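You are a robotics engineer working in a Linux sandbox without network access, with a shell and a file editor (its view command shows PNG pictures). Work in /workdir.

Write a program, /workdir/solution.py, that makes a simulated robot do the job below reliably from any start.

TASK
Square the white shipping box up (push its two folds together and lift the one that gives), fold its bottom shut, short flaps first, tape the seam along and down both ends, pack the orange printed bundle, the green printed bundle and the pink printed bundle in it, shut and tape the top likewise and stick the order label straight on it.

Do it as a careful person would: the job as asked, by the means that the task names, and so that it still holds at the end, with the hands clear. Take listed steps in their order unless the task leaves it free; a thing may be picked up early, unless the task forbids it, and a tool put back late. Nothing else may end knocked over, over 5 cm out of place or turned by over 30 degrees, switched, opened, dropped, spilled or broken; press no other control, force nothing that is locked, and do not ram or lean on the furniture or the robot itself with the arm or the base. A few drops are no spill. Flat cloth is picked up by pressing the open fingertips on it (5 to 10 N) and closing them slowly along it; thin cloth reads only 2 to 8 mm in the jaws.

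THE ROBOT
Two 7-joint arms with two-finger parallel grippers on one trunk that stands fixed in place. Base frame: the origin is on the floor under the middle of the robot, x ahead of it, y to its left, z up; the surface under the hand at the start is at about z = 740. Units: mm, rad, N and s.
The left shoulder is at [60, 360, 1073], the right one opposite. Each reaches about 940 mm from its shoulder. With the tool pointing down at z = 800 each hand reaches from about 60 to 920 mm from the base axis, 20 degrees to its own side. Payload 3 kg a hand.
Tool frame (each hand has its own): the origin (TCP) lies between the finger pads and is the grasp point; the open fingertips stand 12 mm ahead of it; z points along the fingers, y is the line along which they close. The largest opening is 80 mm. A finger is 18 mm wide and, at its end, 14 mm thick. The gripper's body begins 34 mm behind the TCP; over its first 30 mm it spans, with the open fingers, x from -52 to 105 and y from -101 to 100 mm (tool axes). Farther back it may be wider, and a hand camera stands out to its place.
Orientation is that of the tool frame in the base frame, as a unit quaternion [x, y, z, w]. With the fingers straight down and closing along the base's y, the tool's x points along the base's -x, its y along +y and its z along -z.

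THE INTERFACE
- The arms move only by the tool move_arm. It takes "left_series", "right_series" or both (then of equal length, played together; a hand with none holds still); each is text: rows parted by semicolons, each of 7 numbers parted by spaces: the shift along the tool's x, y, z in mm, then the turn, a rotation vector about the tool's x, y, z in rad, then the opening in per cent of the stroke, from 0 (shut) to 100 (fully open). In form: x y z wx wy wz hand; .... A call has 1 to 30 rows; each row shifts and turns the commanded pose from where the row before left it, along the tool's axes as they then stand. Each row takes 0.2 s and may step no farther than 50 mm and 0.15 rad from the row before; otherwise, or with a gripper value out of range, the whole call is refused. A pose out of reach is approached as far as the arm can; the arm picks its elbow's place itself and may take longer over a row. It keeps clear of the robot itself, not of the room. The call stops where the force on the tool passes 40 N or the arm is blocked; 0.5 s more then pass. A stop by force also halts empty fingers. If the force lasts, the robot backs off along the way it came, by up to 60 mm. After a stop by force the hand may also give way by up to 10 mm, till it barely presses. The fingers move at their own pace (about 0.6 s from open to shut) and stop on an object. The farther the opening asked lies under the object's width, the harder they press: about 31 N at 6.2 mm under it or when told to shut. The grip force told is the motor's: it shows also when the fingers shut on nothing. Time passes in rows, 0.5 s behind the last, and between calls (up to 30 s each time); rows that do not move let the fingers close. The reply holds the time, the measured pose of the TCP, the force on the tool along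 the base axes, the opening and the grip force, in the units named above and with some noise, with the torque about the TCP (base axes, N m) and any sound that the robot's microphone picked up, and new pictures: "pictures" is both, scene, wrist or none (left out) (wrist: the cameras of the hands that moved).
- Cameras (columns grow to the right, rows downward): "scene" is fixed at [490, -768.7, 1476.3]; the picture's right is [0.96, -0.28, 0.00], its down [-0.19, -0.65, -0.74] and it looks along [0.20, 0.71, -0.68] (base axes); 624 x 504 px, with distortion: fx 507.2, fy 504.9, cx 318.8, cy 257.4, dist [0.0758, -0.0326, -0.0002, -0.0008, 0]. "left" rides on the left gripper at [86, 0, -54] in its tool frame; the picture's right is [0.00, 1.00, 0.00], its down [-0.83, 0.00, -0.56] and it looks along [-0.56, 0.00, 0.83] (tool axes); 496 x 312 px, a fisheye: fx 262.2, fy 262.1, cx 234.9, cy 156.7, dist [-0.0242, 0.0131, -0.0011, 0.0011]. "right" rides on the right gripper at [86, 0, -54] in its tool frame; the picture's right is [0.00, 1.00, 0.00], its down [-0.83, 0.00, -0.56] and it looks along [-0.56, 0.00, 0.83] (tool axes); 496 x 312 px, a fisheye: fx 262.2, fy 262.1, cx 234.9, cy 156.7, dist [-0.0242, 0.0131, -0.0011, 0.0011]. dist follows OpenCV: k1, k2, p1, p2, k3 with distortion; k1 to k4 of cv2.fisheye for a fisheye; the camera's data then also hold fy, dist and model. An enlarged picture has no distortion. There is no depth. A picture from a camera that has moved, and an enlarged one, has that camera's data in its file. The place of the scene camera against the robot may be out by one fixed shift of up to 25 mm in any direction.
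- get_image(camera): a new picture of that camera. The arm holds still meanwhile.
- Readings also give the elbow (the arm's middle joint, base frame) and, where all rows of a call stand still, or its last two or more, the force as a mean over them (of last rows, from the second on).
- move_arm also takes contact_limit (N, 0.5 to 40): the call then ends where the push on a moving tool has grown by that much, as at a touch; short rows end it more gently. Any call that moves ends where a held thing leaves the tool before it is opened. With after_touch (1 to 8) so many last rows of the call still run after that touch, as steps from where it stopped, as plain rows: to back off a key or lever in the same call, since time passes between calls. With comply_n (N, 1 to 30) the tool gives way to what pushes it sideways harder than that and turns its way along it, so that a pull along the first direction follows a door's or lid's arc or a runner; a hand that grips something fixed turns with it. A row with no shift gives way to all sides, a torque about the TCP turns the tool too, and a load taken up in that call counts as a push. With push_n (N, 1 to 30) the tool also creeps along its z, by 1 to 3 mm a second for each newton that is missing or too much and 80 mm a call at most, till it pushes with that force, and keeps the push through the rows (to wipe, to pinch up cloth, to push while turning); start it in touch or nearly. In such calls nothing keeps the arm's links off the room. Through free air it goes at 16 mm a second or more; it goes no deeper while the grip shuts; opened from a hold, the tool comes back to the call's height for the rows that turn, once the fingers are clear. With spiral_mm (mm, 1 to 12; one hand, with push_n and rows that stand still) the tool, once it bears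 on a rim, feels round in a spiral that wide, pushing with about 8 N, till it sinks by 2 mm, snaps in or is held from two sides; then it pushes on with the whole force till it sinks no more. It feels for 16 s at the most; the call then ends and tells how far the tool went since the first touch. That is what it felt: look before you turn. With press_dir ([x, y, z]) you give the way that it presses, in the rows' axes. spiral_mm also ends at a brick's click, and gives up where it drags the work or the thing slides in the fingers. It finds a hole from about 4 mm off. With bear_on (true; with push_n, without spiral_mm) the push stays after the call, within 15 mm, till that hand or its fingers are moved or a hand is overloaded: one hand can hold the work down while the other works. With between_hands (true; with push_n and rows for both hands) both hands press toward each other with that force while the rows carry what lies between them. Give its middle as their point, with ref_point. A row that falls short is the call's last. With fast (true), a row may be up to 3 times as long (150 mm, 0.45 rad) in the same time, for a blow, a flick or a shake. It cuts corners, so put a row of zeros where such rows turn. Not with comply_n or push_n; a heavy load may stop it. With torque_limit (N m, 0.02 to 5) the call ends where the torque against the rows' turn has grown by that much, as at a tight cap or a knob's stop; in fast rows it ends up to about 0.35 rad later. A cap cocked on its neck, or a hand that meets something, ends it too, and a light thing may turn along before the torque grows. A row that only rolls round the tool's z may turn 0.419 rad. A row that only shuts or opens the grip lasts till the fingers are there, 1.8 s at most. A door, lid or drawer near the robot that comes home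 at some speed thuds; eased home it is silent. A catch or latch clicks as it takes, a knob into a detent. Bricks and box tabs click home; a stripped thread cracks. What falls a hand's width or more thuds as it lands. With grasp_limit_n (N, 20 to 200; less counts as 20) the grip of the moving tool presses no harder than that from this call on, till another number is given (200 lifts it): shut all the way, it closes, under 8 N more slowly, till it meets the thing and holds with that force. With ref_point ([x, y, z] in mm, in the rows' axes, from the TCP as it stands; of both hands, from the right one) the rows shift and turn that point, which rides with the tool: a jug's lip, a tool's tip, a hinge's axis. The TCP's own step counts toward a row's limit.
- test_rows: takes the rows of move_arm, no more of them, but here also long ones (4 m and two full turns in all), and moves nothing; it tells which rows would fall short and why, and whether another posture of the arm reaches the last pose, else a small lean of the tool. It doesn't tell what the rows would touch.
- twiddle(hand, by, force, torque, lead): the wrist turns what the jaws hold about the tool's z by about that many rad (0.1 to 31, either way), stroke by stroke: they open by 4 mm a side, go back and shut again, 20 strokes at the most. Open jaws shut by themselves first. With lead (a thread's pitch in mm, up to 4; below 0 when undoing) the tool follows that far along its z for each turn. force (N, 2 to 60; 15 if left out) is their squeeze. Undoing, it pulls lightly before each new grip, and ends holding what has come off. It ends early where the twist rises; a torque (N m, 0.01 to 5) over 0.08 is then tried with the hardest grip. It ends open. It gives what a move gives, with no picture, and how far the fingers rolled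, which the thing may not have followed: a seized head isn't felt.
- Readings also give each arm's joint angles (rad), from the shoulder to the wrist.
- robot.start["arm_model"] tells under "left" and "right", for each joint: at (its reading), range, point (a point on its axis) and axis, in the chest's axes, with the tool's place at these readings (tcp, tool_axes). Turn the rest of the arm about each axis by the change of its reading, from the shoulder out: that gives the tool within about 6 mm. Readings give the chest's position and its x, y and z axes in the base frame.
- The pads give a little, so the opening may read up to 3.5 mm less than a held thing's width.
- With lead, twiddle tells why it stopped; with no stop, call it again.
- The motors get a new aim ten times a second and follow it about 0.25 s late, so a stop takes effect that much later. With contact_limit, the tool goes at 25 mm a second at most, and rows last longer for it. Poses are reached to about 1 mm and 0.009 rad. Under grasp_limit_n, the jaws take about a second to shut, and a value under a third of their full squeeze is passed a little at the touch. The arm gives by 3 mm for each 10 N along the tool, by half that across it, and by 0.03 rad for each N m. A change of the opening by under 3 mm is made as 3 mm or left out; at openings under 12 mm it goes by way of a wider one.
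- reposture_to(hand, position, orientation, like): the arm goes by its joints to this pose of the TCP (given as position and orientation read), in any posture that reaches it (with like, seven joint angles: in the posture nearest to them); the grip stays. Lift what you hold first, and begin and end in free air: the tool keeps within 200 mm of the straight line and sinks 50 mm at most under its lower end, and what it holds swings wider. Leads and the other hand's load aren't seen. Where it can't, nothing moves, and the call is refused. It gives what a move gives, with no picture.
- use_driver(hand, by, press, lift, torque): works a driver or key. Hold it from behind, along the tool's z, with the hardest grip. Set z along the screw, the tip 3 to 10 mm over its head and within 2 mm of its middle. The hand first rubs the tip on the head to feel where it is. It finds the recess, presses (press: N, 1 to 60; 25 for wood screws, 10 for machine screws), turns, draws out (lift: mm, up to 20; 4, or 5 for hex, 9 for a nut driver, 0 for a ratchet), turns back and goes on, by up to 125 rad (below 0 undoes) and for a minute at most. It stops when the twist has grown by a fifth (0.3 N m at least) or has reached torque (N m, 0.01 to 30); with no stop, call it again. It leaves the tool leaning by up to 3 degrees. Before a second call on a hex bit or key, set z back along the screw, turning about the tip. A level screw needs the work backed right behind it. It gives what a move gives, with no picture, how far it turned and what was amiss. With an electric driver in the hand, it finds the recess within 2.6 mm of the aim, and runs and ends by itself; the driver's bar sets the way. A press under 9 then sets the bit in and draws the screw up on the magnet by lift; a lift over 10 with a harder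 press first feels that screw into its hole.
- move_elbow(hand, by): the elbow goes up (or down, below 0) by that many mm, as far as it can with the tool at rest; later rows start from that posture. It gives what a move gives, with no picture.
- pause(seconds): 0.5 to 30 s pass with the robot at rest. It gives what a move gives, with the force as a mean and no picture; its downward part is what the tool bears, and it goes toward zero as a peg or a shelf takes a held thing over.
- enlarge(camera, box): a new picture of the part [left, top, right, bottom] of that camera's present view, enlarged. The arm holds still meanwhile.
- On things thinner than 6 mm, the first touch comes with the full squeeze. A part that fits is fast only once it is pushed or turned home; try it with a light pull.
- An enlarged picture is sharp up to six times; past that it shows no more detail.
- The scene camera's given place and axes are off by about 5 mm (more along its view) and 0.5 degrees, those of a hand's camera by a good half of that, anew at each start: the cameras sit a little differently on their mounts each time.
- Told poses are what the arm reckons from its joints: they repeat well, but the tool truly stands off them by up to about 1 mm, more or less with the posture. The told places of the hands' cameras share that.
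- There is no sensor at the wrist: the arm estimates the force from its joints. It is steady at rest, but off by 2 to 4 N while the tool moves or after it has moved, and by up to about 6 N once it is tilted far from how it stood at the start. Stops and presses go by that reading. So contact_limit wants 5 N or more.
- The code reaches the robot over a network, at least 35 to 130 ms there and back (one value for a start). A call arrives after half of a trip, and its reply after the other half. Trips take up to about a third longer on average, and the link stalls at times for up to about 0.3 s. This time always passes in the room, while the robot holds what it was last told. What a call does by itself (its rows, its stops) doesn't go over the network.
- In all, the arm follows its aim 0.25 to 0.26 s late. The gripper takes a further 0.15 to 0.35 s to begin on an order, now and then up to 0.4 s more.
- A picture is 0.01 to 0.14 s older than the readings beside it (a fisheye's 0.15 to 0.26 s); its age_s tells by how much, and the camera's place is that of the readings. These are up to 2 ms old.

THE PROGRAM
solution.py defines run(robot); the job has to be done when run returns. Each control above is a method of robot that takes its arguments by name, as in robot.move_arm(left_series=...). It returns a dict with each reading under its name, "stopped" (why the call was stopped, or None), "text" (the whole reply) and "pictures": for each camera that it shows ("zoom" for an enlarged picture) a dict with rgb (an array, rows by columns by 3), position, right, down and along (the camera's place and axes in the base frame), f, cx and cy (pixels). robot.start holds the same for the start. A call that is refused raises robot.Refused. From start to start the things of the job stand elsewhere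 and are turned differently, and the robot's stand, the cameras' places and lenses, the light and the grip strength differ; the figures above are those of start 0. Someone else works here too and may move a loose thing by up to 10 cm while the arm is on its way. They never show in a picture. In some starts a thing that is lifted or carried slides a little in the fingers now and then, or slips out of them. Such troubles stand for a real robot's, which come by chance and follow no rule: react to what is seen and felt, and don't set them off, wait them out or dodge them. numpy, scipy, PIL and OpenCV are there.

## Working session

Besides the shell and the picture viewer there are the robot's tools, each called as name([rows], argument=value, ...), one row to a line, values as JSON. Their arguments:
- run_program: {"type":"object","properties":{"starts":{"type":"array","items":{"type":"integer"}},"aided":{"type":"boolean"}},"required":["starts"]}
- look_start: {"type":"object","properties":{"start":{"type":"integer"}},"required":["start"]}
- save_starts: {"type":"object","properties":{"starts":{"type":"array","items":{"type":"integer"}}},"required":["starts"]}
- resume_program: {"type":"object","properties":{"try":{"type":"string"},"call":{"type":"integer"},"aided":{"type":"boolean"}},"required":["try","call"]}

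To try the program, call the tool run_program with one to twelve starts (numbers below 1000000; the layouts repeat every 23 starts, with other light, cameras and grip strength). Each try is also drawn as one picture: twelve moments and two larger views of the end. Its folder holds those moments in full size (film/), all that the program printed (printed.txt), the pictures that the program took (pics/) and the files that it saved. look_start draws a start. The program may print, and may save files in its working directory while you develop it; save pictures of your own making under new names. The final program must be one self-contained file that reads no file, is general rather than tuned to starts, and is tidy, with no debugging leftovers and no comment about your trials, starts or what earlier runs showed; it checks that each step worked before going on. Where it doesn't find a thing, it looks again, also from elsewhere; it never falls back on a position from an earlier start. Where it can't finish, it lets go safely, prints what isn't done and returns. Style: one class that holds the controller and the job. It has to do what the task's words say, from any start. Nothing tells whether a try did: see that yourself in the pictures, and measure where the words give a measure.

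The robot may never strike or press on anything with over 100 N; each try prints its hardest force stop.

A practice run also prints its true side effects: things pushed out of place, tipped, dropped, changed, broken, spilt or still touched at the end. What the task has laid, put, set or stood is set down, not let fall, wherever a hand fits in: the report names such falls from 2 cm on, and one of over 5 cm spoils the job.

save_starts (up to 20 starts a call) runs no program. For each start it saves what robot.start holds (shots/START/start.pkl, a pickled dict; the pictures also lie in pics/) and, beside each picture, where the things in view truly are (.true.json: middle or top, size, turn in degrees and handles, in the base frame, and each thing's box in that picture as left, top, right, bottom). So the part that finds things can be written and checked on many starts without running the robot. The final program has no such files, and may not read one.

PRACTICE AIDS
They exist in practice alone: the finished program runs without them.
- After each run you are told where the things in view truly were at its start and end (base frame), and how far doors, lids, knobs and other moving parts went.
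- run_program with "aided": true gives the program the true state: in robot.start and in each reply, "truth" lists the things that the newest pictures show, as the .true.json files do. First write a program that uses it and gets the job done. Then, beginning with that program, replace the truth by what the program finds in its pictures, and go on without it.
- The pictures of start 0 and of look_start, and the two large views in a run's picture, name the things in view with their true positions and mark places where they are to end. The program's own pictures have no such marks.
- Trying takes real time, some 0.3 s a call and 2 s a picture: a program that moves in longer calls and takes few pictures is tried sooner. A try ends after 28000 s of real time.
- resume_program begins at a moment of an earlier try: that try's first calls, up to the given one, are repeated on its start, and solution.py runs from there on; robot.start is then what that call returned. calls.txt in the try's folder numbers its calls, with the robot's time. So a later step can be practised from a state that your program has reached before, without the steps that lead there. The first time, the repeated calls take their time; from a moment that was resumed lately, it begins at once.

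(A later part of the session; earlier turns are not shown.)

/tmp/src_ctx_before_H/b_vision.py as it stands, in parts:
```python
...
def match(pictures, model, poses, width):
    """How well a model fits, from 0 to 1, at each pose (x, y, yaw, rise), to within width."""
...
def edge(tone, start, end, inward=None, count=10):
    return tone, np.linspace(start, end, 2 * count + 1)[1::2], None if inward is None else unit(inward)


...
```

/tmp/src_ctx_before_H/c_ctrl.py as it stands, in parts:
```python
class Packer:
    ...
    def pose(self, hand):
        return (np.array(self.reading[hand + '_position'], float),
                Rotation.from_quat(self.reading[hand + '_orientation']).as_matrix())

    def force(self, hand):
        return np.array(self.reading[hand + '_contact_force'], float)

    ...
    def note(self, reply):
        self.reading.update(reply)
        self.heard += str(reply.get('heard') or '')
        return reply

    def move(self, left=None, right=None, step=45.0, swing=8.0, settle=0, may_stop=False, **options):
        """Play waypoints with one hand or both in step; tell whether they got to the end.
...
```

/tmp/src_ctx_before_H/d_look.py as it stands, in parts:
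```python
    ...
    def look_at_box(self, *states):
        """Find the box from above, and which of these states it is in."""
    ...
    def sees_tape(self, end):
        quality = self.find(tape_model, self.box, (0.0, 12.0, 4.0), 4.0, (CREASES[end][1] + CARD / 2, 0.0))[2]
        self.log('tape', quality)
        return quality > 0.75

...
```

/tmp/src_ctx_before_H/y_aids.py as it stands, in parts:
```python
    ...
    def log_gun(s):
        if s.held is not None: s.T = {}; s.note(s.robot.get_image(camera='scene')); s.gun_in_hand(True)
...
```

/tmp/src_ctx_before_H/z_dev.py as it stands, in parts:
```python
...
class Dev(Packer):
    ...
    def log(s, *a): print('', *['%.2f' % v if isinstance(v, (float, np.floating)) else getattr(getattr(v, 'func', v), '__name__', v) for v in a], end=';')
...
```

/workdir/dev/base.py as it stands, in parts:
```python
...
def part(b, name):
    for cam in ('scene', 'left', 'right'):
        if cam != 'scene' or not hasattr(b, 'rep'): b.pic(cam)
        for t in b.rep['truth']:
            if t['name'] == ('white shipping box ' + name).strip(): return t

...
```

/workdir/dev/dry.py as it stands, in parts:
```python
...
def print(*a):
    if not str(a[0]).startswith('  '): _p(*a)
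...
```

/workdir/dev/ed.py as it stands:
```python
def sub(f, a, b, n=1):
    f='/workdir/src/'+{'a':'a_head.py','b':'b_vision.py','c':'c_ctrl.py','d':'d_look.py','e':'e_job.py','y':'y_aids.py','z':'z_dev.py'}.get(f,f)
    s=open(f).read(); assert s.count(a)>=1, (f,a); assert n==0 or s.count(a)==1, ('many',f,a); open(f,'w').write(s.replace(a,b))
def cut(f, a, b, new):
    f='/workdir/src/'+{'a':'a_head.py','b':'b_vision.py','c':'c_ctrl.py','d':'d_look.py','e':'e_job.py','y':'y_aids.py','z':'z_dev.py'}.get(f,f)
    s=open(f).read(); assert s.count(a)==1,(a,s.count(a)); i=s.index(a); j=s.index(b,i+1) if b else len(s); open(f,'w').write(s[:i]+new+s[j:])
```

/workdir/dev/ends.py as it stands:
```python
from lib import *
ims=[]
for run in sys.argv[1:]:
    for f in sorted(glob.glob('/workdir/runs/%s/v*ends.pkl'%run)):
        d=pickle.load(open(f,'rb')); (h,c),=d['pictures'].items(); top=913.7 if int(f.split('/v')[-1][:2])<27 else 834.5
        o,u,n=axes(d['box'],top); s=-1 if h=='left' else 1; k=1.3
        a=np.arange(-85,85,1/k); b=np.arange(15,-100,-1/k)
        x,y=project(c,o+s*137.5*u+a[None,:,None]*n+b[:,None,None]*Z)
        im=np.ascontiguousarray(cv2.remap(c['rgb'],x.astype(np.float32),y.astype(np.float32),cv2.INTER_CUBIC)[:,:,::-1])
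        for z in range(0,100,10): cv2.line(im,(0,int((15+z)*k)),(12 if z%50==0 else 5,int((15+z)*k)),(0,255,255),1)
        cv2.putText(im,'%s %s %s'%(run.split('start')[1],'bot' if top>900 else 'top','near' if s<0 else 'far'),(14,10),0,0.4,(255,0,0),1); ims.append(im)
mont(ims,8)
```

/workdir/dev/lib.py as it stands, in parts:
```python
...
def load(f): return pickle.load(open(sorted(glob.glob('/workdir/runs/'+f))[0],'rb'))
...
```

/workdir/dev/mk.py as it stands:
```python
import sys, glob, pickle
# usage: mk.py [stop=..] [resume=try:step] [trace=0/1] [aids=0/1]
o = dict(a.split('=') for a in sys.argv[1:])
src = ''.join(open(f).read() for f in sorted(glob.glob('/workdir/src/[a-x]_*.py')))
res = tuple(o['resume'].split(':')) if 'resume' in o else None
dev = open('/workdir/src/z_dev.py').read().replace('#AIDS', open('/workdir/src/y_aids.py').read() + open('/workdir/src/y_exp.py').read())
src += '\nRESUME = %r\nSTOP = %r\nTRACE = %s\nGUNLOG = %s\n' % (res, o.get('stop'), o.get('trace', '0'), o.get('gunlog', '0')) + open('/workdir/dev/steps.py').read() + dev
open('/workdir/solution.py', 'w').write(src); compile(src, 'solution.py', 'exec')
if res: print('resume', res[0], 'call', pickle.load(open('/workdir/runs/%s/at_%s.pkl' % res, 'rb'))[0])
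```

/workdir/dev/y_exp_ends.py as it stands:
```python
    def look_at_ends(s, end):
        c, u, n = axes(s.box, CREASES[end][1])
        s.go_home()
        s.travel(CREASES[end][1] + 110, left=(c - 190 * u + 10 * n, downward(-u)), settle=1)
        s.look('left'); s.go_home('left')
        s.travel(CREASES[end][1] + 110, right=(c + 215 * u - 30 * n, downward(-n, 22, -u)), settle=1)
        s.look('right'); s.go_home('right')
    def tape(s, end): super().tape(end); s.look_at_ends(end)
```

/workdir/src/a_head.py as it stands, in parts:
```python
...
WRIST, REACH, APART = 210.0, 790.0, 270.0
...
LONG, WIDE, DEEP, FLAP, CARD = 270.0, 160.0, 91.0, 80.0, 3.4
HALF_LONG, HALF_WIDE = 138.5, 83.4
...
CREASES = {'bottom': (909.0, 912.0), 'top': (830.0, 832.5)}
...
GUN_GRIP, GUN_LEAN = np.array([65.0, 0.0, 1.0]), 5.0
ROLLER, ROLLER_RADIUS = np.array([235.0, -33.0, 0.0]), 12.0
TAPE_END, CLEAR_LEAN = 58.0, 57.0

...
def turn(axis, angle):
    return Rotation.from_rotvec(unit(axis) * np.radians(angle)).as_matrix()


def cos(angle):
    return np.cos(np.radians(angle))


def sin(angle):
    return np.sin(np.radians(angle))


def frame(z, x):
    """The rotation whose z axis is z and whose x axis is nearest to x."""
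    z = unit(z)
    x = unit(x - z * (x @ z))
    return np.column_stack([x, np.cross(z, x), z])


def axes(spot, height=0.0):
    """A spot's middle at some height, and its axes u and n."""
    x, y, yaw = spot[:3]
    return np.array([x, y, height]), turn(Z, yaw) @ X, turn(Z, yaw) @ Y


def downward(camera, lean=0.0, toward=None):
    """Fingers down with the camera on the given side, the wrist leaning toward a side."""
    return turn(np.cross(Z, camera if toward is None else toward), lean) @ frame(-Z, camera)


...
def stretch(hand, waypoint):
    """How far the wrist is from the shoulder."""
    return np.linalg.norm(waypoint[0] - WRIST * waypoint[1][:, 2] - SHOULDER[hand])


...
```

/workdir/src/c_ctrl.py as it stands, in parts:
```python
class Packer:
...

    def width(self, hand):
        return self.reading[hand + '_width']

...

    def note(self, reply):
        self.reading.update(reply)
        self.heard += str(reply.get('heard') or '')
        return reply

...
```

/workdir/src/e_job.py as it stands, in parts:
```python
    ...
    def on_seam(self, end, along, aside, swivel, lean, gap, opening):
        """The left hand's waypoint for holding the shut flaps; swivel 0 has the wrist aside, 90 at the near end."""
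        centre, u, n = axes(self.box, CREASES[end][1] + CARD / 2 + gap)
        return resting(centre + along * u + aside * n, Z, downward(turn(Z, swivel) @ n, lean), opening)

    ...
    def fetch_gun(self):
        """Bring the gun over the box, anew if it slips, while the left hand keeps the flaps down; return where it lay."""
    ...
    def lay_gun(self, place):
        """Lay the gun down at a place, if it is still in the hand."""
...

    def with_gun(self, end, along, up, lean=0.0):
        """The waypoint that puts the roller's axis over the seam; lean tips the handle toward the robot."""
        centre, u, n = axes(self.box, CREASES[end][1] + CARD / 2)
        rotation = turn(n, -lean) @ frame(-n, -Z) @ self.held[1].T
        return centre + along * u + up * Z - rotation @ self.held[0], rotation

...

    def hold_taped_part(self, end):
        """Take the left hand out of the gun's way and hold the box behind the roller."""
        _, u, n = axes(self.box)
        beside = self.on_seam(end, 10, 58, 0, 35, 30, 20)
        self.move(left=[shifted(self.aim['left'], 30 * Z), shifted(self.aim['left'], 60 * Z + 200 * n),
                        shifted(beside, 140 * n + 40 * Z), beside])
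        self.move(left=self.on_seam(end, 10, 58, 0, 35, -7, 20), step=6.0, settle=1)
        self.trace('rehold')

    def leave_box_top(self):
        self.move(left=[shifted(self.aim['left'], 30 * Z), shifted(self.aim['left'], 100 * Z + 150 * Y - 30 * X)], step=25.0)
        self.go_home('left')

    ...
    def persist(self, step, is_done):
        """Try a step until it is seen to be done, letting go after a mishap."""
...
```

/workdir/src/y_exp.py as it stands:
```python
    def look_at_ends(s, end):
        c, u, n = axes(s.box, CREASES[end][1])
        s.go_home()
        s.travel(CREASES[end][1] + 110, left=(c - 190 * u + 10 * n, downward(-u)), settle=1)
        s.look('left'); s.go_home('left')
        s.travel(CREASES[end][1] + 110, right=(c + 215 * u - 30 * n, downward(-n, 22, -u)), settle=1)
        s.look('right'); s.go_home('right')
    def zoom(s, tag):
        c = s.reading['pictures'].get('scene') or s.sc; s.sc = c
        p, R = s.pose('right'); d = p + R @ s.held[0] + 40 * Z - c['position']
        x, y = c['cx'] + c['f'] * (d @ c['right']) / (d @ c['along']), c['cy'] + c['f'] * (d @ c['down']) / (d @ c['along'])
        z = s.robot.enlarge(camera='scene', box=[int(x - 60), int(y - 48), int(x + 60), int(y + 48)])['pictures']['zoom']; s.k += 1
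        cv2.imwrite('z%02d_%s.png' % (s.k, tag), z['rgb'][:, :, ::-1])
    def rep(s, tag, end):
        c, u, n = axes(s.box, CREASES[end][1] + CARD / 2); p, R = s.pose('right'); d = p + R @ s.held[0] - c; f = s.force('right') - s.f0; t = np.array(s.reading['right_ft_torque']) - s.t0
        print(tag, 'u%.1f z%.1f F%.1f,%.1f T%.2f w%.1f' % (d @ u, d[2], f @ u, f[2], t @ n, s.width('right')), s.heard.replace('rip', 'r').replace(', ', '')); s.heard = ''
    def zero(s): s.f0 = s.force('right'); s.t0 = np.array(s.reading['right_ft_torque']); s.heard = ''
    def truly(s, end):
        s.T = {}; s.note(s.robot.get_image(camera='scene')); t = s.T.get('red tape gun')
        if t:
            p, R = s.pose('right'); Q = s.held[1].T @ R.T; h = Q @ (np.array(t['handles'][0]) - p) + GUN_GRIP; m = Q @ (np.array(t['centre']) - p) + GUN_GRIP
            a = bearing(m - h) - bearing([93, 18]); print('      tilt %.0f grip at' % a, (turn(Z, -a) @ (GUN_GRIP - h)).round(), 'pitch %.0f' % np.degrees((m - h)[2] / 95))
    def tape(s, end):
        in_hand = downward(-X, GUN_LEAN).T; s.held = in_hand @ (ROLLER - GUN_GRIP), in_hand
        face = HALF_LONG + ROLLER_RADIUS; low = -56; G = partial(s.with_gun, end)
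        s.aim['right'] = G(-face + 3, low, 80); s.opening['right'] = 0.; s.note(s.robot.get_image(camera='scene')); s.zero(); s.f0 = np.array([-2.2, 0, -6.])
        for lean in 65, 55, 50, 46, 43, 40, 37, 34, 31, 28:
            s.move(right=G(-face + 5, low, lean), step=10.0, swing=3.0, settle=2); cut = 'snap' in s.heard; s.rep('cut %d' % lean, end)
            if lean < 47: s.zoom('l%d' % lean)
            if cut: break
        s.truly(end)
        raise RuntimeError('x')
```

resume_program(try="079_start8", call=124, aided=true)

```text
start 8: the program crashed; ended at 370 s after 5 calls; force stops 0; side effects: order box back bottom is still touched; tape gun is still touched; picture: runs/080_start8/film.png
truly, at the start (base frame, mm): white shipping box middle [703.0, 70.0, 742.0], turned -90.0 degrees; orange printed bundle middle [714.0, 252.0, 754.0], turned -3.0 degrees; white shipping box inside top [663.0, 70.0, 823.0], turned -90.0 degrees; green printed bundle middle [603.0, 434.0, 754.0], turned 99.0 degrees; pink printed bundle middle [801.0, 433.0, 754.0], turned -82.0 degrees; order label middle [695.0, -482.0, 815.0], turned -95.0 degrees; white shipping box back bottom flap middle [617.0, -90.0, 751.0], turned to 0.0 degrees (shut 90.0, open 0.0); white shipping box right bottom flap middle [621.0, -145.0, 745.0], turned to -0.0 degrees (shut 90.0, open 0.0); white shipping box front bottom flap middle [617.0, 70.0, 742.0], turned to 0.0 degrees (shut 90.0, open 0.0); white shipping box back wall middle [703.0, -90.0, 751.0], turned to 178.0 degrees (shut 90.0, open 0.0); white shipping box left bottom flap middle [621.0, 125.0, 748.0], turned to 0.0 degrees (shut 90.0, open 0.0); white shipping box right wall middle [703.0,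 -145.0, 745.0], turned to 2.0 degrees (shut 90.0, open 0.0); white shipping box left wall middle [703.0, 125.0, 748.0], turned to 2.0 degrees (shut 90.0, open 0.0); white shipping box back top flap middle [789.0, -90.0, 751.0], turned to 0.0 degrees (shut 90.0, open 0.0); red tape gun middle [732.0, -285.0, 769.0], turned 0.0 degrees; white shipping box front top flap middle [789.0, 70.0, 742.0], turned to 0.0 degrees (shut 90.0, open 0.0)
truly, at the end (base frame, mm): white shipping box middle [634.0, -142.0, 866.0], turned -14.0 degrees; orange printed bundle middle [714.0, 252.0, 754.0], turned -3.0 degrees; white shipping box inside top [653.0, -63.0, 906.0], turned -14.0 degrees; green printed bundle middle [603.0, 434.0, 754.0], turned 99.0 degrees; pink printed bundle middle [801.0, 433.0, 754.0], turned -82.0 degrees; order label middle [695.0, -482.0, 815.0], turned -95.0 degrees; white shipping box back bottom flap middle [667.0, -24.0, 912.0], turned to 90.4 degrees (shut 90.0, open 0.0); red tape gun middle [446.0, -16.0, 988.0], turned -16.0 degrees; white shipping box back wall middle [676.0, 16.0, 866.0], turned to 91.6 degrees (shut 90.0, open 0.0); white shipping box front bottom flap middle [643.0, -103.0, 912.0], turned to 90.3 degrees (shut 90.0, open 0.0); white shipping box right bottom flap middle [749.0, -85.0, 905.0], turned to 94.5 degrees (shut 90.0, open 0.0); white shipping box left bottom flap middle [561.0, -42.0, 906.0], turned to 92.8 degrees (shut 90.0, open 0.0); white shipping box right wall middle [788.0, -95.0, 866.0], turned to 88.4 degrees (shut 90.0, open 0.0); white shipping box left wall middle [522.0, -31.0, 866.0], turned to 88.4 degrees (shut 90.0, open 0.0); white shipping box right top flap middle [788.0, -95.0, 784.0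], turned to -0.0 degrees (shut 90.0, open 0.0); white shipping box front top flap middle [634.0, -141.0, 780.0], turned to 1.1 degrees (shut 90.0, open 0.0)
truly, parts that move: white shipping box back bottom flap turns from 90 (shut) to 0 (open) degrees: 0 at the start, 0 to 90.5 on the way, 90.4 at the end; white shipping box right bottom flap turns from 90 (shut) to 0 (open) degrees: -0 at the start, -0 to 94.6 on the way, 94.5 at the end; white shipping box front bottom flap turns from 90 (shut) to 0 (open) degrees: 0 at the start, 0 to 90.4 on the way, 90.3 at the end; white shipping box back wall turns from 90 (shut) to 0 (open) degrees: 178 at the start, 91.6 to 178 on the way, 91.6 at the end; white shipping box left bottom flap turns from 90 (shut) to 0 (open) degrees: 0 at the start, 0 to 92.9 on the way, 92.8 at the end; white shipping box right wall turns from 90 (shut) to 0 (open) degrees: 2 at the start, 2 to 88.4 on the way, 88.4 at the end; white shipping box left wall turns from 90 (shut) to 0 (open) degrees: 2 at the start, 2 to 88.4 on the way, 88.4 at the end; white shipping box back top flap turns from 90 (shut) to 0 (open) degrees: 0 at the start, 0 to 0 on the way, 0 at the end
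resync left
resync right
== tape1 124
cut 65 u-146.2 z-57.1 F-3.3,-0.5 T-0.04 w22.4 
cut 55 u-145.2 z-56.4 F-3.2,-1.0 T0.02 w22.4 
cut 50 u-145.3 z-56.3 F-1.6,-1.3 T-0.14 w22.4 
cut 46 u-144.8 z-56.5 F-1.6,-0.7 T-0.17 w22.4 
Traceback (most recent call last):
  File "solution.py", line 1573, in run
    try: fn(p)
         ~~^^^
  File "solution.py", line 1427, in <lambda>
    STEPS = [(name, lambda s, i=i: s.steps()[i][1]()) for i, name in enumerate(NAMES)]
                                   ~~~~~~~~~~~~~~~^^
  File "solution.py", line 1555, in tape
    if lean < 47: s.zoom('l%d' % lean)
                  ~~~~~~^^^^^^^^^^^^^^
  File "solution.py", line 1535, in zoom
    c = s.reading['pictures'].get('scene') or s.sc; s.sc = c
                                              ^^^^
AttributeError: 'Dev' object has no attribute 'sc'
```

```bash
cd /workdir; sed -i "s/s.note(s.robot.get_image(camera='scene')); s.zero(); s.f0/s.sc = s.note(s.robot.get_image(camera='scene'))['pictures']['scene']; s.zero(); s.f0/; s/for lean in 65, 55, 50, 46, 43, 40, 37, 34, 31, 28:/for lean in 55, 46, 43, 40, 37, 34, 31, 28:/; s/if lean < 47: s.zoom/if lean < 44: s.zoom/" src/y_exp.py; sed -i 's/box=\[int(x - 60), int(y - 48), int(x + 60), int(y + 48)\]/box=[int(x - 40), int(y - 32), int(x + 40), int(y + 32)]/' src/y_exp.py dev/y_exp_head.py; python3 dev/mk.py resume=079_start8:tape1 stop=flip
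```

```text
resume 079_start8 call 124
```

resume_program(try="079_start8", call=124)

```text
start 8: the program ran to its end; ended at 377 s after 17 calls; force stops 0; side effects: order box back bottom is still touched; tape gun is still touched; picture: runs/081_start8/film.png
truly, at the start (base frame, mm): white shipping box middle [703.0, 70.0, 742.0], turned -90.0 degrees; orange printed bundle middle [714.0, 252.0, 754.0], turned -3.0 degrees; white shipping box inside top [663.0, 70.0, 823.0], turned -90.0 degrees; green printed bundle middle [603.0, 434.0, 754.0], turned 99.0 degrees; pink printed bundle middle [801.0, 433.0, 754.0], turned -82.0 degrees; order label middle [695.0, -482.0, 815.0], turned -95.0 degrees; white shipping box back bottom flap middle [617.0, -90.0, 751.0], turned to 0.0 degrees (shut 90.0, open 0.0); white shipping box right bottom flap middle [621.0, -145.0, 745.0], turned to -0.0 degrees (shut 90.0, open 0.0); white shipping box front bottom flap middle [617.0, 70.0, 742.0], turned to 0.0 degrees (shut 90.0, open 0.0); white shipping box back wall middle [703.0, -90.0, 751.0], turned to 178.0 degrees (shut 90.0, open 0.0); white shipping box left bottom flap middle [621.0, 125.0, 748.0], turned to 0.0 degrees (shut 90.0, open 0.0); white shipping box right wall middle [703.0, -145.0, 745.0], turned to 2.0 degrees (shut 90.0, open 0.0); white shipping box left wall middle [703.0, 125.0, 748.0], turned to 2.0 degrees (shut 90.0, open 0.0); white shipping box back top flap middle [789.0, -90.0, 751.0], turned to 0.0 degrees (shut 90.0, open 0.0); red tape gun middle [732.0, -285.0, 769.0], turned 0.0 degrees; white shipping box front top flap middle [789.0, 70.0, 742.0], turned to 0.0 degrees (shut 90.0, open 0.0)
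truly, at the end (base frame, mm): white shipping box middle [634.0, -142.0, 866.0], turned -14.0 degrees; orange printed bundle middle [714.0, 252.0, 754.0], turned -3.0 degrees; white shipping box inside top [653.0, -63.0, 906.0], turned -14.0 degrees; green printed bundle middle [603.0, 434.0, 754.0], turned 99.0 degrees; order label middle [695.0, -482.0, 815.0], turned -95.0 degrees; white shipping box back bottom flap middle [667.0, -23.0, 912.0], turned to 90.4 degrees (shut 90.0, open 0.0); red tape gun middle [485.0, -23.0, 1004.0], turned -17.0 degrees; white shipping box back wall middle [676.0, 16.0, 866.0], turned to 91.6 degrees (shut 90.0, open 0.0); white shipping box front bottom flap middle [643.0, -102.0, 912.0], turned to 90.3 degrees (shut 90.0, open 0.0); white shipping box right bottom flap middle [749.0, -84.0, 905.0], turned to 94.5 degrees (shut 90.0, open 0.0); white shipping box left bottom flap middle [561.0, -41.0, 906.0], turned to 92.8 degrees (shut 90.0, open 0.0); white shipping box back top flap middle [676.0, 16.0, 780.0], turned to 0.6 degrees (shut 90.0, open 0.0); white shipping box right wall middle [788.0, -95.0, 866.0], turned to 88.4 degrees (shut 90.0, open 0.0); white shipping box left wall middle [522.0, -31.0, 866.0], turned to 88.4 degrees (shut 90.0, open 0.0); white shipping box right top flap middle [788.0, -95.0, 784.0], turned to -0.0 degrees (shut 90.0, open 0.0); white shipping box front top flap middle [634.0, -141.0, 780.0], turned to 0.9 degrees (shut 90.0, open 0.0)
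truly, parts that move: white shipping box back bottom flap turns from 90 (shut) to 0 (open) degrees: 0 at the start, 0 to 90.4 on the way, 90.4 at the end; white shipping box right bottom flap turns from 90 (shut) to 0 (open) degrees: -0 at the start, -0 to 94.5 on the way, 94.5 at the end; white shipping box front bottom flap turns from 90 (shut) to 0 (open) degrees: 0 at the start, 0 to 90.4 on the way, 90.3 at the end; white shipping box back wall turns from 90 (shut) to 0 (open) degrees: 178 at the start, 91.6 to 178 on the way, 91.6 at the end; white shipping box left bottom flap turns from 90 (shut) to 0 (open) degrees: 0 at the start, 0 to 92.8 on the way, 92.8 at the end; white shipping box right wall turns from 90 (shut) to 0 (open) degrees: 2 at the start, 2 to 88.4 on the way, 88.4 at the end; white shipping box left wall turns from 90 (shut) to 0 (open) degrees: 2 at the start, 2 to 88.4 on the way, 88.4 at the end; white shipping box back top flap turns from 90 (shut) to 0 (open) degrees: 0 at the start, 0 to 0.6 on the way, 0.6 at the end
resync left
resync right
== tape1 124
cut 55 u-144.4 z-55.4 F-0.0,0.6 T-0.33 w22.4 
cut 46 u-144.5 z-55.9 F0.0,-0.2 T-0.29 w22.4 
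cut 43 u-144.9 z-56.3 F-1.5,0.1 T-0.21 w22.4 
cut 40 u-144.5 z-55.6 F-1.2,-0.7 T-0.39 w22.4 
cut 37 u-148.1 z-56.3 F-6.2,2.0 T-0.01 w22.4 
cut 34 u-149.2 z-55.5 F-7.7,4.5 T0.10 w23.2 
cut 31 u-148.0 z-54.1 F-9.5,8.2 T0.07 w23.6 
cut 28 u-147.9 z-53.5 F-9.1,9.5 T0.05 w24.0 
FAILED x [('<lambda>', 1427), ('tape', 1558)]
failed #140 t=376 L[679 -5 928] f[ 1.9 0.1 11. ] w16 j0.5,0.9,-1.7 R[ 459 -17 1026] f[-11.2 1.7 3.5] w24 j2.2,1.1,-0.0 
[[0.115, 0.677, 0.38, 1.59, 0.494, 0.862, -1.726], [-0.072, -0.07, 0.555, 2.616, 2.222, 1.138, -0.002]]
```

```bash
cd /workdir; python3 -c "
import cv2, numpy as np, glob
f=sorted(glob.glob('runs/081_start8/z*.png'))
im=[cv2.resize(cv2.imread(f[i]),(560,448)) for i in (0,2,5)]
cv2.imwrite('pics/m.png',np.hstack(im))
"
```

```text
(no output)
```

View /workdir/pics/m.png

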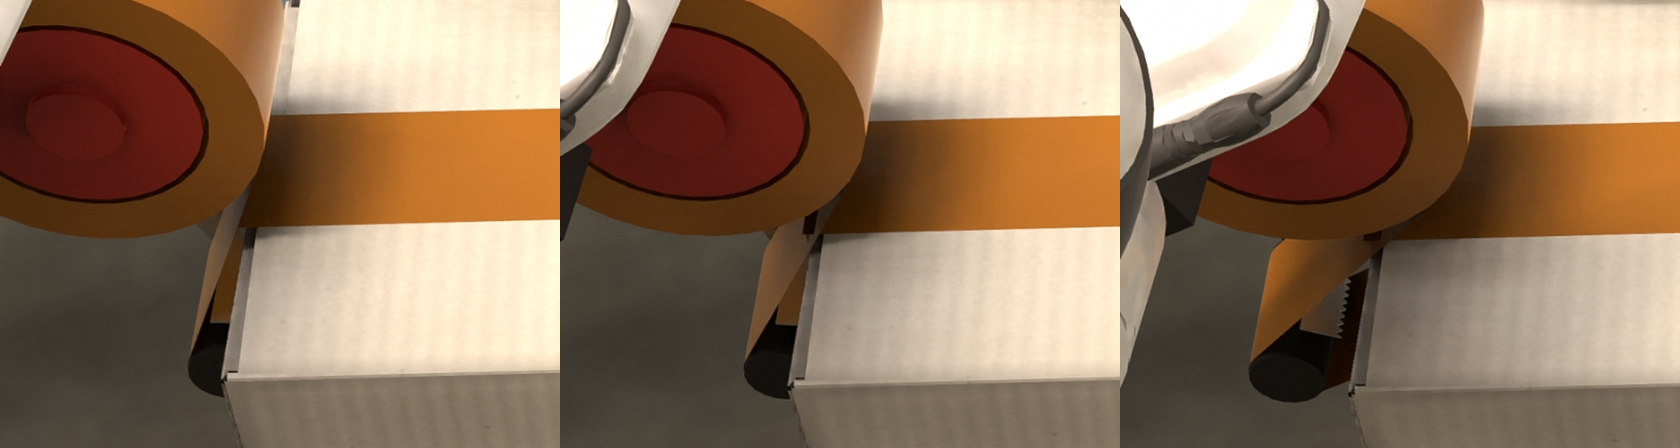

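```bash
cd /workdir/dev; cat > /tmp/e.py <<'E'
import pickle
n,d=pickle.load(open('/workdir/runs/079_start8/at_tape1.pkl','rb')); pickle.dump((123,d),open('/workdir/runs/079_start8/at_tape1.pkl','wb'))
open('/workdir/src/y_exp.py','w').write(open('/workdir/dev/y_exp_head.py').read()+'''    def tape(s, end):
        in_hand = downward(-X, GUN_LEAN).T; s.held = in_hand @ (ROLLER - GUN_GRIP), in_hand; n = axes(s.box)[2]
        face = HALF_LONG + ROLLER_RADIUS; low = -41
        def G(along, up, lean, wind=0):
            p, R = s.with_gun(end, along, up, lean); return p, turn(n, -wind) @ R
        s.aim['right'] = G(-face + 3, -10.5, 80); s.opening['right'] = 0.; s.sc = s.note(s.robot.get_image(camera='scene'))['pictures']['scene']; s.zero(); s.f0 = np.array([-2.2, 0, -6.])
        s.move(right=G(-face + 4, low, 80), step=3., settle=2); s.rep('down', end)
        for lean, wind in (50, 0), (41, 0), (39, 0), (38, 3), (37, 6), (36, 9), (35, 12), (33, 12), (31, 12):
            s.move(right=G(-face + 3, low, lean, wind), step=10.0, swing=3.0, settle=2); cut = 'snap' in s.heard; s.rep('cut %d %d' % (lean, wind), end)
            if lean < 40: s.zoom('l%d' % lean)
            if cut: break
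        s.move(right=G(-face - 50, low, lean), step=5.0)
        s.leave_box_top()
        s.move(right=[G(-face - 50, 60, lean), G(-100, 70, 15)], step=15.0, swing=5.0); s.rep('away', end); s.truly(end)
        s.lay_gun(s.things['gun']); s.look_at_ends(end)
''')
E
python3 /tmp/e.py; cd ..; python3 dev/mk.py resume=079_start8:tape1 stop=flip
```

```text
resume 079_start8 call 123
```

resume_program(try="079_start8", call=123, aided=true)

```text
start 8: the program ran to its end; ended at 426 s after 32 calls; force stops 0; side effects: none; picture: runs/082_start8/film.png
truly, at the start (base frame, mm): white shipping box middle [703.0, 70.0, 742.0], turned -90.0 degrees; orange printed bundle middle [714.0, 252.0, 754.0], turned -3.0 degrees; white shipping box inside top [663.0, 70.0, 823.0], turned -90.0 degrees; green printed bundle middle [603.0, 434.0, 754.0], turned 99.0 degrees; pink printed bundle middle [801.0, 433.0, 754.0], turned -82.0 degrees; order label middle [695.0, -482.0, 815.0], turned -95.0 degrees; white shipping box back bottom flap middle [617.0, -90.0, 751.0], turned to 0.0 degrees (shut 90.0, open 0.0); white shipping box right bottom flap middle [621.0, -145.0, 745.0], turned to -0.0 degrees (shut 90.0, open 0.0); white shipping box front bottom flap middle [617.0, 70.0, 742.0], turned to 0.0 degrees (shut 90.0, open 0.0); white shipping box back wall middle [703.0, -90.0, 751.0], turned to 178.0 degrees (shut 90.0, open 0.0); white shipping box left bottom flap middle [621.0, 125.0, 748.0], turned to 0.0 degrees (shut 90.0, open 0.0); white shipping box right wall middle [703.0, -145.0, 745.0], turned to 2.0 degrees (shut 90.0, open 0.0); white shipping box left wall middle [703.0, 125.0, 748.0], turned to 2.0 degrees (shut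 90.0, open 0.0); white shipping box back top flap middle [789.0, -90.0, 751.0], turned to 0.0 degrees (shut 90.0, open 0.0); red tape gun middle [732.0, -285.0, 769.0], turned 0.0 degrees; white shipping box front top flap middle [789.0, 70.0, 742.0], turned to 0.0 degrees (shut 90.0, open 0.0)
truly, at the end (base frame, mm): white shipping box middle [634.0, -142.0, 866.0], turned -13.0 degrees; orange printed bundle middle [714.0, 252.0, 754.0], turned -3.0 degrees; white shipping box inside top [653.0, -62.0, 906.0], turned -13.0 degrees; green printed bundle middle [603.0, 434.0, 754.0], turned 99.0 degrees; pink printed bundle middle [801.0, 433.0, 754.0], turned -82.0 degrees; order label middle [695.0, -482.0, 815.0], turned -95.0 degrees; white shipping box front bottom flap middle [643.0, -102.0, 912.0], turned to 90.3 degrees (shut 90.0, open 0.0); white shipping box left bottom flap middle [561.0, -41.0, 906.0], turned to 92.8 degrees (shut 90.0, open 0.0); white shipping box left wall middle [522.0, -31.0, 866.0], turned to 88.4 degrees (shut 90.0, open 0.0); white shipping box back bottom flap middle [666.0, -23.0, 912.0], turned to 90.4 degrees (shut 90.0, open 0.0); white shipping box right bottom flap middle [749.0, -84.0, 905.0], turned to 94.5 degrees (shut 90.0, open 0.0); white shipping box front top flap middle [634.0, -141.0, 780.0], turned to 1.1 degrees (shut 90.0, open 0.0); white shipping box back wall middle [676.0, 16.0, 866.0], turned to 91.6 degrees (shut 90.0, open 0.0); white shipping box right wall middle [788.0, -94.0, 866.0], turned to 88.4 degrees (shut 90.0, open 0.0); red tape gun middle [732.0, -286.0, 769.0], turned 1.0 degrees; white shipping box left top flap middle [522.0, -31.0, 784.0], turned to 0.0 degrees (shut 90.0, open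 0.0)
truly, parts that move: white shipping box back bottom flap turns from 90 (shut) to 0 (open) degrees: 0 at the start, 0 to 90.5 on the way, 90.4 at the end; white shipping box right bottom flap turns from 90 (shut) to 0 (open) degrees: -0 at the start, -0 to 94.6 on the way, 94.5 at the end; white shipping box front bottom flap turns from 90 (shut) to 0 (open) degrees: 0 at the start, 0 to 90.4 on the way, 90.3 at the end; white shipping box back wall turns from 90 (shut) to 0 (open) degrees: 178 at the start, 91.6 to 178 on the way, 91.6 at the end; white shipping box left bottom flap turns from 90 (shut) to 0 (open) degrees: 0 at the start, 0 to 92.9 on the way, 92.8 at the end; white shipping box right wall turns from 90 (shut) to 0 (open) degrees: 2 at the start, 2 to 88.4 on the way, 88.4 at the end; white shipping box left wall turns from 90 (shut) to 0 (open) degrees: 2 at the start, 2 to 88.4 on the way, 88.4 at the end; white shipping box back top flap turns from 90 (shut) to 0 (open) degrees: 0 at the start, 0 to 0.7 on the way, 0.7 at the end
resync left
resync right
== tape1 123
down u-148.4 z-43.9 F-6.3,2.0 T0.03 w22.0 rr
cut 50 0 u-146.8 z-40.4 F-0.1,0.3 T-0.42 w22.8 
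cut 41 0 u-146.3 z-41.1 F-1.1,0.6 T-0.41 w22.8 
cut 39 0 u-146.7 z-41.0 F-0.7,0.1 T-0.37 w22.8 
cut 38 3 u-141.7 z-38.2 F-4.1,0.0 T0.08 w22.8 snap
  ?? call 133 left [-1.1  0.3 -6.5] 0.5 deg [-1.3 -1.1  0.8] ''
  ?? call 134 left [-0.5  0.5 -6.1] 0.6 deg [-0.1 -0.9 -0.1] ''
away u-98.1 z69.2 F-0.2,0.0 T-0.40 w22.0 
      tilt -1 grip at [62.  0.  2.] pitch 1
== flip 155
```

```bash
cd /workdir/dev; sed -i "s/top=913.7 if int(f.split('\/v')\[-1\]\[:2\])<27 else 834.5/top=913.7 if 'green' in d['things'] else 834.5/" ends.py; sed -i 's/^mont(ims,8)/mont(ims,min(8,len(ims)))/' ends.py; python3 ends.py 079_start8 082_start8
```

```text
(no output)
```

View /workdir/pics/m.png

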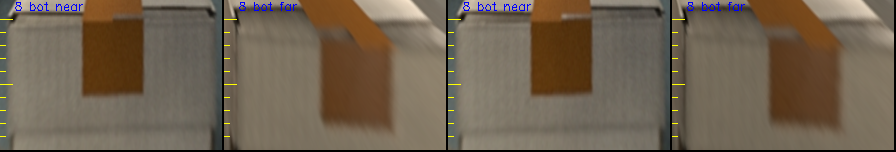

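```bash
cd /workdir/dev; cat > /tmp/e.py <<'E'
from ed import *
sub('a',"TAPE_END, CLEAR_LEAN = 58.0, 57.0","TAPE_END, END_LEAN = 42.0, 80.0")
sub('c','''    def width(self, hand):''','''    def torque(self, hand):
        return np.array(self.reading[hand + '_ft_torque'], float)

    def width(self, hand):''')
sub('c','''    def note(self, reply):
''','''    def hears(self, sound):
        """Tell whether a sound has come since it was last asked for."""
        came, self.heard = sound in self.heard, self.heard.replace(sound, '')
        return came

    def note(self, reply):
''')
cut('e','    def with_gun(self','    def hold_taped_part','''    def with_gun(self, end, along, up, lean=0.0, twist=0.0):
        """The waypoint that puts the roller's axis over the seam.

        Lean tips the handle toward the robot. Twist turns the hand further about itself, which loads
        the roller against a wall even where the handle pries the jaws apart.
        """
        centre, u, n = axes(self.box, CREASES[end][1] + CARD / 2)
        rotation = turn(n, -lean) @ frame(-n, -Z) @ self.held[1].T
        return centre + along * u + up * Z - rotation @ self.held[0], turn(n, -twist) @ rotation

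    def roller(self, end):
        """How far along the seam and how high over it the roller is, by the pose that the arm tells."""
        (place, rotation), (centre, u, _) = self.pose('right'), axes(self.box, CREASES[end][1] + CARD / 2)
        return (place + rotation @ self.held[0] - centre) @ np.column_stack([u, Z])

    def tape_far_end(self, end):
        """Stick the tape to the far end and roll it up over the edge."""
        at, face, n = partial(self.with_gun, end), HALF_LONG + ROLLER_RADIUS, axes(self.box)[2]
        lean = next((lean for lean in range(-8, 8, 2) if stretch('right', at(face + 10, -TAPE_END, lean)) < REACH), 8)
        self.move(right=at(face + 12, 30), step=15.0, swing=5.0)
        for enough in 0.85, 1.1, 1.4:
            self.move(right=at(face + 12, -TAPE_END, lean), step=12.0, swing=4.0)
            self.move(right=at(face + 6, -TAPE_END, lean), step=5.0, settle=2)
            self.heard, free = '', self.torque('right') @ n
            for twist in np.linspace(0.0, -10.0 * enough, 5):
                self.move(right=at(face - 7, -TAPE_END, lean, twist), step=3.0, swing=1.0, settle=2)
                if free - self.torque('right') @ n > enough:
                    break
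            self.move(right=at(face - 7, -8, lean, twist), step=3.0)
            self.log('far %d' % lean, twist, free - self.torque('right') @ n, self.heard.replace('rip', 'r').replace(', ', ''))
            if self.hears('rip'):
                self.move(right=[at(face - 7, 4, lean / 2), at(face - 7, 20), at(HALF_LONG - 10, 20)], step=3.0, swing=2.0, settle=2)
                return
            self.move(right=at(face + 12, -8, lean), step=5.0, swing=2.0)
        raise RuntimeError('the tape does not stick to the far end')

    def tape_seam(self, end):
        """Feel for the flaps, which tells how far the gun has crept in the jaws, and roll along the seam."""
        at, free, height = partial(self.with_gun, end), self.force('right')[2], 20.0
        while self.force('right')[2] - free < 6.0:
            height -= 2.0
            if height < -6.0:
                raise RuntimeError('the tape gun does not meet the flaps')
            self.move(right=at(HALF_LONG - 10, height), settle=2)
        crept = self.roller(end)[1] - ROLLER_RADIUS + 0.4
        self.log('crept', crept, self.force('right')[2] - free)
        self.held = self.held[0] + crept * self.held[1][:, 0], self.held[1]
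        self.move(right=at(75, 8.5, -6), step=8.0, swing=2.0)
        self.hold_taped_part(end)
        self.log(self.heard.replace('rip', 'r').replace(', ', ''))
        self.heard = ''
        self.move(right=[at(along, 8.5 - lean / 25, lean) for along, lean in ((0, 0), (-40, 10), (-80, 20), (3 - HALF_LONG, 30))],
                  step=8.0)
        self.log(self.heard.replace('rip', 'r').replace(', ', ''))
        if self.hears('snap') or not self.hears('rip'):
            raise RuntimeError('the tape does not run along the seam')

    def tape_near_end(self, end):
        """Swing the handle down round the near edge and roll the tape down; return how far in the roller is pushed."""
        at, face, u = partial(self.with_gun, end), -HALF_LONG - ROLLER_RADIUS, axes(self.box)[1]
        self.move(right=[at(3 - HALF_LONG - 22 * sin(over), 21 * cos(over) - 11, np.interp(over, [0, 90], [30, END_LEAN]))
                         for over in range(15, 91, 15)], step=12.0, swing=4.0, settle=2)
        for enough in 6.0, 8.0, 10.0:
            self.heard, free = '', self.force('right') @ u
            for push in range(1, 14, 2):
                self.move(right=at(face + push, -11, END_LEAN), step=3.0, settle=2)
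                if free - self.force('right') @ u > enough:
                    break
            self.heard = ''
            self.move(right=at(face + push + 1, -TAPE_END, END_LEAN), step=3.0, settle=2)
            self.log('near', push, free - self.force('right') @ u, self.roller(end)[1], self.heard.replace('rip', 'r').replace(', ', ''))
            if self.hears('rip'):
                return push
            self.move(right=[at(face - 7, up, END_LEAN) for up in (-TAPE_END, -11)], step=5.0, settle=2)
        raise RuntimeError('the tape does not stick to the near end')

    def cut_tape(self, end, push):
        """Tip the blade against the near end until the tape is heard to part."""
        along = push - 1 - HALF_LONG - ROLLER_RADIUS
        self.heard = ''
        for lean, twist in (46, 0), (40, 0), (38, 3), (37, 6), (36, 9), (35, 12), (32, 12):
            self.move(right=self.with_gun(end, along, 2 - TAPE_END, lean, twist), step=10.0, swing=3.0, settle=2)
            if self.hears('snap'):
                break
        else: self.log('NOT CUT')
        self.log('cut at', lean)
        self.move(right=self.with_gun(end, along - 50, 2 - TAPE_END, lean), step=5.0, swing=2.0)
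        self.leave_box_top()
        self.move(right=[self.with_gun(end, along - 50, 60, lean), self.with_gun(end, -100, 70, 15)], step=15.0, swing=5.0)

    def tape(self, end):
        """Run one strip up the far end, along the seam and down the near end, and cut it."""
        place = self.fetch_gun()
        self.log_gun()
        self.tape_far_end(end)
        self.tape_seam(end)
        self.cut_tape(end, self.tape_near_end(end))
        self.persist(partial(self.return_gun, place), partial(self.sees_gun_at, place))
        self.look_at_box(end + ' shut')
        if not self.sees_tape(end):
            raise RuntimeError('the tape is not seen along the seam')

''')
sub('e',"self.on_seam(end, 10, 58, 0, 35, -7, 20)","self.on_seam(end, 10, 58, 0, 35, -9, 20)")
open('/workdir/src/y_exp.py','w').write(open('/workdir/dev/y_exp_ends.py').read())
E
PYTHONPATH=. python3 /tmp/e.py; cd ..; sed -n '/def fold_top/,/def on_long/p' src/e_job.py | head -3; tail -12 runs/072_start3/printed.txt | cut -c1-420; tail -6 runs/072_start4/printed.txt | cut -c1-420; python3 dev/mk.py resume=072_start1:tape2 stop=label
```

```text
    def fold_top(self):
        """Fold the short flaps in; the right hand keeps them down till a long flap lies over them."""
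        centre, u, n = axes(self.box, CREASES['top'][0])
 packed 0.66;     [('o', 1, 48, 761.0, 181, 0), ('g', -9, 2, 761.0, 0, 0)]
== pink 230
   pink v27 1.00 e[ 1 -2  0] 
 box 0.71 [ 0.8 -0.8  0. ]; held 0.70 -0.45 0.47; true slip [-1.2  0.5 -0.1] 12
   spread v29 0.94 [652.7  31.7  -6. ] d[-2 -3  1] c77  
 packed 0.91;     [('o', 3, 48, 761.0, 180, 0), ('g', -8, 5, 761.0, 0, 0), ('p', -1, -39, 761.0, 0, 0)]
== top 252
  !! call 256 stopped in row 18 (left hand): the arm was blocked (hand on something outside); the commanded pose is now the measured one []
FAILED stopped in row 18 (left hand): the arm was blocked (hand on something outside); the commanded pose is now the measured one [('<lambda>', 1425), ('fold_top', 958), ('both', 476), ('move', 1460), ('move', 463)]
failed #256 t=658 L[550 42 860] f[-2.6 -0.6 3. ] w0 j-0.3,0.6,0.7 R[756 21 862] f[1.1 0.6 2.3] w0 j-1.3,1.5,0.9 , rip, riprip, riprip, ripsnap
      BOX[645, -49, 787] y174 t90 Bw=90 btf=-78 ftf=-79 lbf=90 ltf=66 lw=90 rbf=90 rtf=69 rw=90
[[0.115, 0.464, 0.461, 2.091, -0.339, 0.649, 0.7], [0.049, 1.456, 1.3, 0.789, -1.297, 1.463, 0.913]]
== top 250
  !! call 254 None ['left hand out of reach, approached as far as the arm can: row 7 (row 7: the arm would meet the other arm; short by 5.0 mm and 0.0 rad)']
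FAILED a pose is out of reach [('<lambda>', 1425), ('fold_top', 958), ('both', 476), ('move', 1460), ('move', 463)]
failed #254 t=662 L[527 35 900] f[-5.1 -1.4 1.1] w0 j-0.2,0.7,0.5 R[781 -20 900] f[7.5 0. 0.5] w0 j-0.5,1.3,0.8 rip, rip, rip, riprip, ripsnap
      BOX[641, -75, 787] y168 t90 Bw=90 btf=-79 fbf=90 ftf=-78 lbf=90 ltf=19 lw=90 rbf=90 rtf=13 rw=90
[[0.253, 0.325, 0.36, 2.142, -0.173, 0.707, 0.525], [0.182, 1.131, 0.567, 0.834, -0.539, 1.267, 0.817]]
resume 072_start1 call 279
```

resume_program(try="072_start1", call=279)

```text
start 1: the program ran to its end; ended at 941 s after 71 calls; force stops 0; side effects: none; picture: runs/083_start1/film.png
truly, at the start (base frame, mm): white shipping box middle [654.0, -73.0, 742.0], turned -96.0 degrees; orange printed bundle middle [696.0, 145.0, 754.0], turned 5.0 degrees; white shipping box inside top [615.0, -69.0, 823.0], turned -96.0 degrees; green printed bundle middle [728.0, 234.0, 754.0], turned -3.0 degrees; pink printed bundle middle [723.0, 315.0, 754.0], turned 6.0 degrees; order label middle [711.0, -589.0, 815.0], turned -100.0 degrees; white shipping box back bottom flap middle [552.0, -223.0, 751.0], turned to 0.0 degrees (shut 90.0, open 0.0); white shipping box back wall middle [638.0, -232.0, 751.0], turned to 178.0 degrees (shut 90.0, open 0.0); white shipping box right bottom flap middle [550.0, -278.0, 745.0], turned to -0.0 degrees (shut 90.0, open 0.0); white shipping box right wall middle [632.0, -287.0, 745.0], turned to 2.0 degrees (shut 90.0, open 0.0); white shipping box back top flap middle [724.0, -241.0, 751.0], turned to 0.0 degrees (shut 90.0, open 0.0); white shipping box front bottom flap middle [569.0, -64.0, 742.0], turned to 0.0 degrees (shut 90.0, open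 0.0); white shipping box right top flap middle [714.0, -295.0, 745.0], turned to -0.0 degrees (shut 90.0, open 0.0); white shipping box left bottom flap middle [578.0, -10.0, 748.0], turned to 0.0 degrees (shut 90.0, open 0.0); white shipping box left wall middle [660.0, -18.0, 748.0], turned to 2.0 degrees (shut 90.0, open 0.0); white shipping box front top flap middle [740.0, -82.0, 742.0], turned to 0.0 degrees (shut 90.0, open 0.0)
truly, at the end (base frame, mm): white shipping box middle [632.0, -182.0, 787.0], turned 162.0 degrees; order label middle [711.0, -589.0, 815.0], turned -100.0 degrees; white shipping box front top flap middle [645.0, -144.0, 833.0], turned to 90.2 degrees (shut 90.0, open 0.0); white shipping box right top flap middle [566.0, -74.0, 829.0], turned to 90.0 degrees (shut 90.0, open 0.0); white shipping box back top flap middle [669.0, -65.0, 833.0], turned to 90.3 degrees (shut 90.0, open 0.0); white shipping box left top flap middle [748.0, -135.0, 829.0], turned to 90.0 degrees (shut 90.0, open 0.0); white shipping box right wall middle [527.0, -61.0, 787.0], turned to 89.1 degrees (shut 90.0, open 0.0); white shipping box front bottom flap middle [645.0, -144.0, 742.0], turned to 90.0 degrees (shut 90.0, open 0.0)
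truly, parts that move: white shipping box back bottom flap turns from 90 (shut) to 0 (open) degrees: 0 at the start, -0.3 to 90.4 on the way, 90 at the end; white shipping box back wall turns from 90 (shut) to 0 (open) degrees: 178 at the start, 45 to 178 on the way, 90.9 at the end; white shipping box right bottom flap turns from 90 (shut) to 0 (open) degrees: -0 at the start, -0 to 151.8 on the way, 89.7 at the end; white shipping box right wall turns from 90 (shut) to 0 (open) degrees: 2 at the start, 2 to 135 on the way, 89.1 at the end; white shipping box back top flap turns from 90 (shut) to 0 (open) degrees: 0 at the start, -147.9 to 90.3 on the way, 90.3 at the end; white shipping box front bottom flap turns from 90 (shut) to 0 (open) degrees: 0 at the start, -0.1 to 90.5 on the way, 90 at the end; white shipping box right top flap turns from 90 (shut) to 0 (open) degrees: -0 at the start, -0 to 127.2 on the way, 90 at the end; white shipping box left bottom flap turns from 90 (shut) to 0 (open) degrees: 0 at the start, 0 to 152.6 on the way, 89.7 at the end
== tape2 279
   gun v31 1.00 [ 703. -418.   -1.] 
 below 0.70 [-2.7 -0.3 -0.7]; far -8 -4.25 0.90 rrr; crept 1.74 7.10; rr; rrrrr; near 7 5.62 -42.60 rrsnapr; cut at 38;   gun v33 1.00 [ 707. -418.   -1.] 
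 back [ 4.4 -0.4  0.7];   top shut v34 0.98 [ 656.5 -103.   -18.2] d[1 2 0] c834  
 tape 0.97;== label 350
```

```bash
cd /workdir; for r in 083_start1 079_start8 077_start8; do echo $r; python3 - $r <<'E'
import sys,re
o=[]
for l in open('/workdir/runs/%s/log.txt'%sys.argv[1]):
    p=l.rstrip('\n').split(' | ')
    if p[-1].strip(): o.append('%s:%s@%s'%(l.split()[0],p[-1].replace('rip','r').replace(', ',''),re.match(r'\[ *(.*?)\]',p[1]).group(1).replace(' ',',')))
print(' '.join(o))
E
done; cd dev; python3 ends.py 083_start1
```

```text
083_start1
298:r@846,-170,956 301:rr@847,-169,991 307:r@808,-156,1017 308:r@775,-146,1013 311:rrrr@553,-74,1018 312:r@472,-47,1010 315:r@357,-10,888 318:rrsnapr@362,-10,856 319:r@422,-31,940 321:snap@442,-37,952
079_start8
108:r@802,-105,1043 109:r@801,-106,1057 110:r@801,-106,1072 112:r@808,-106,1098 116:r@773,-98,1093 119:rrrrr@547,-41,1098 120:r@464,-20,1090 122:r@348,10,965 124:rr@349,9,919 135:snap@542,-40,1157
077_start8
106:rr@818,-111,1073 113:r@806,-106,1095 115:r@772,-98,1090 118:rrrrr@547,-42,1096 119:r@467,-21,1088 123:r@351,8,957 124:r@351,8,938 136:snap@542,-41,1156
```

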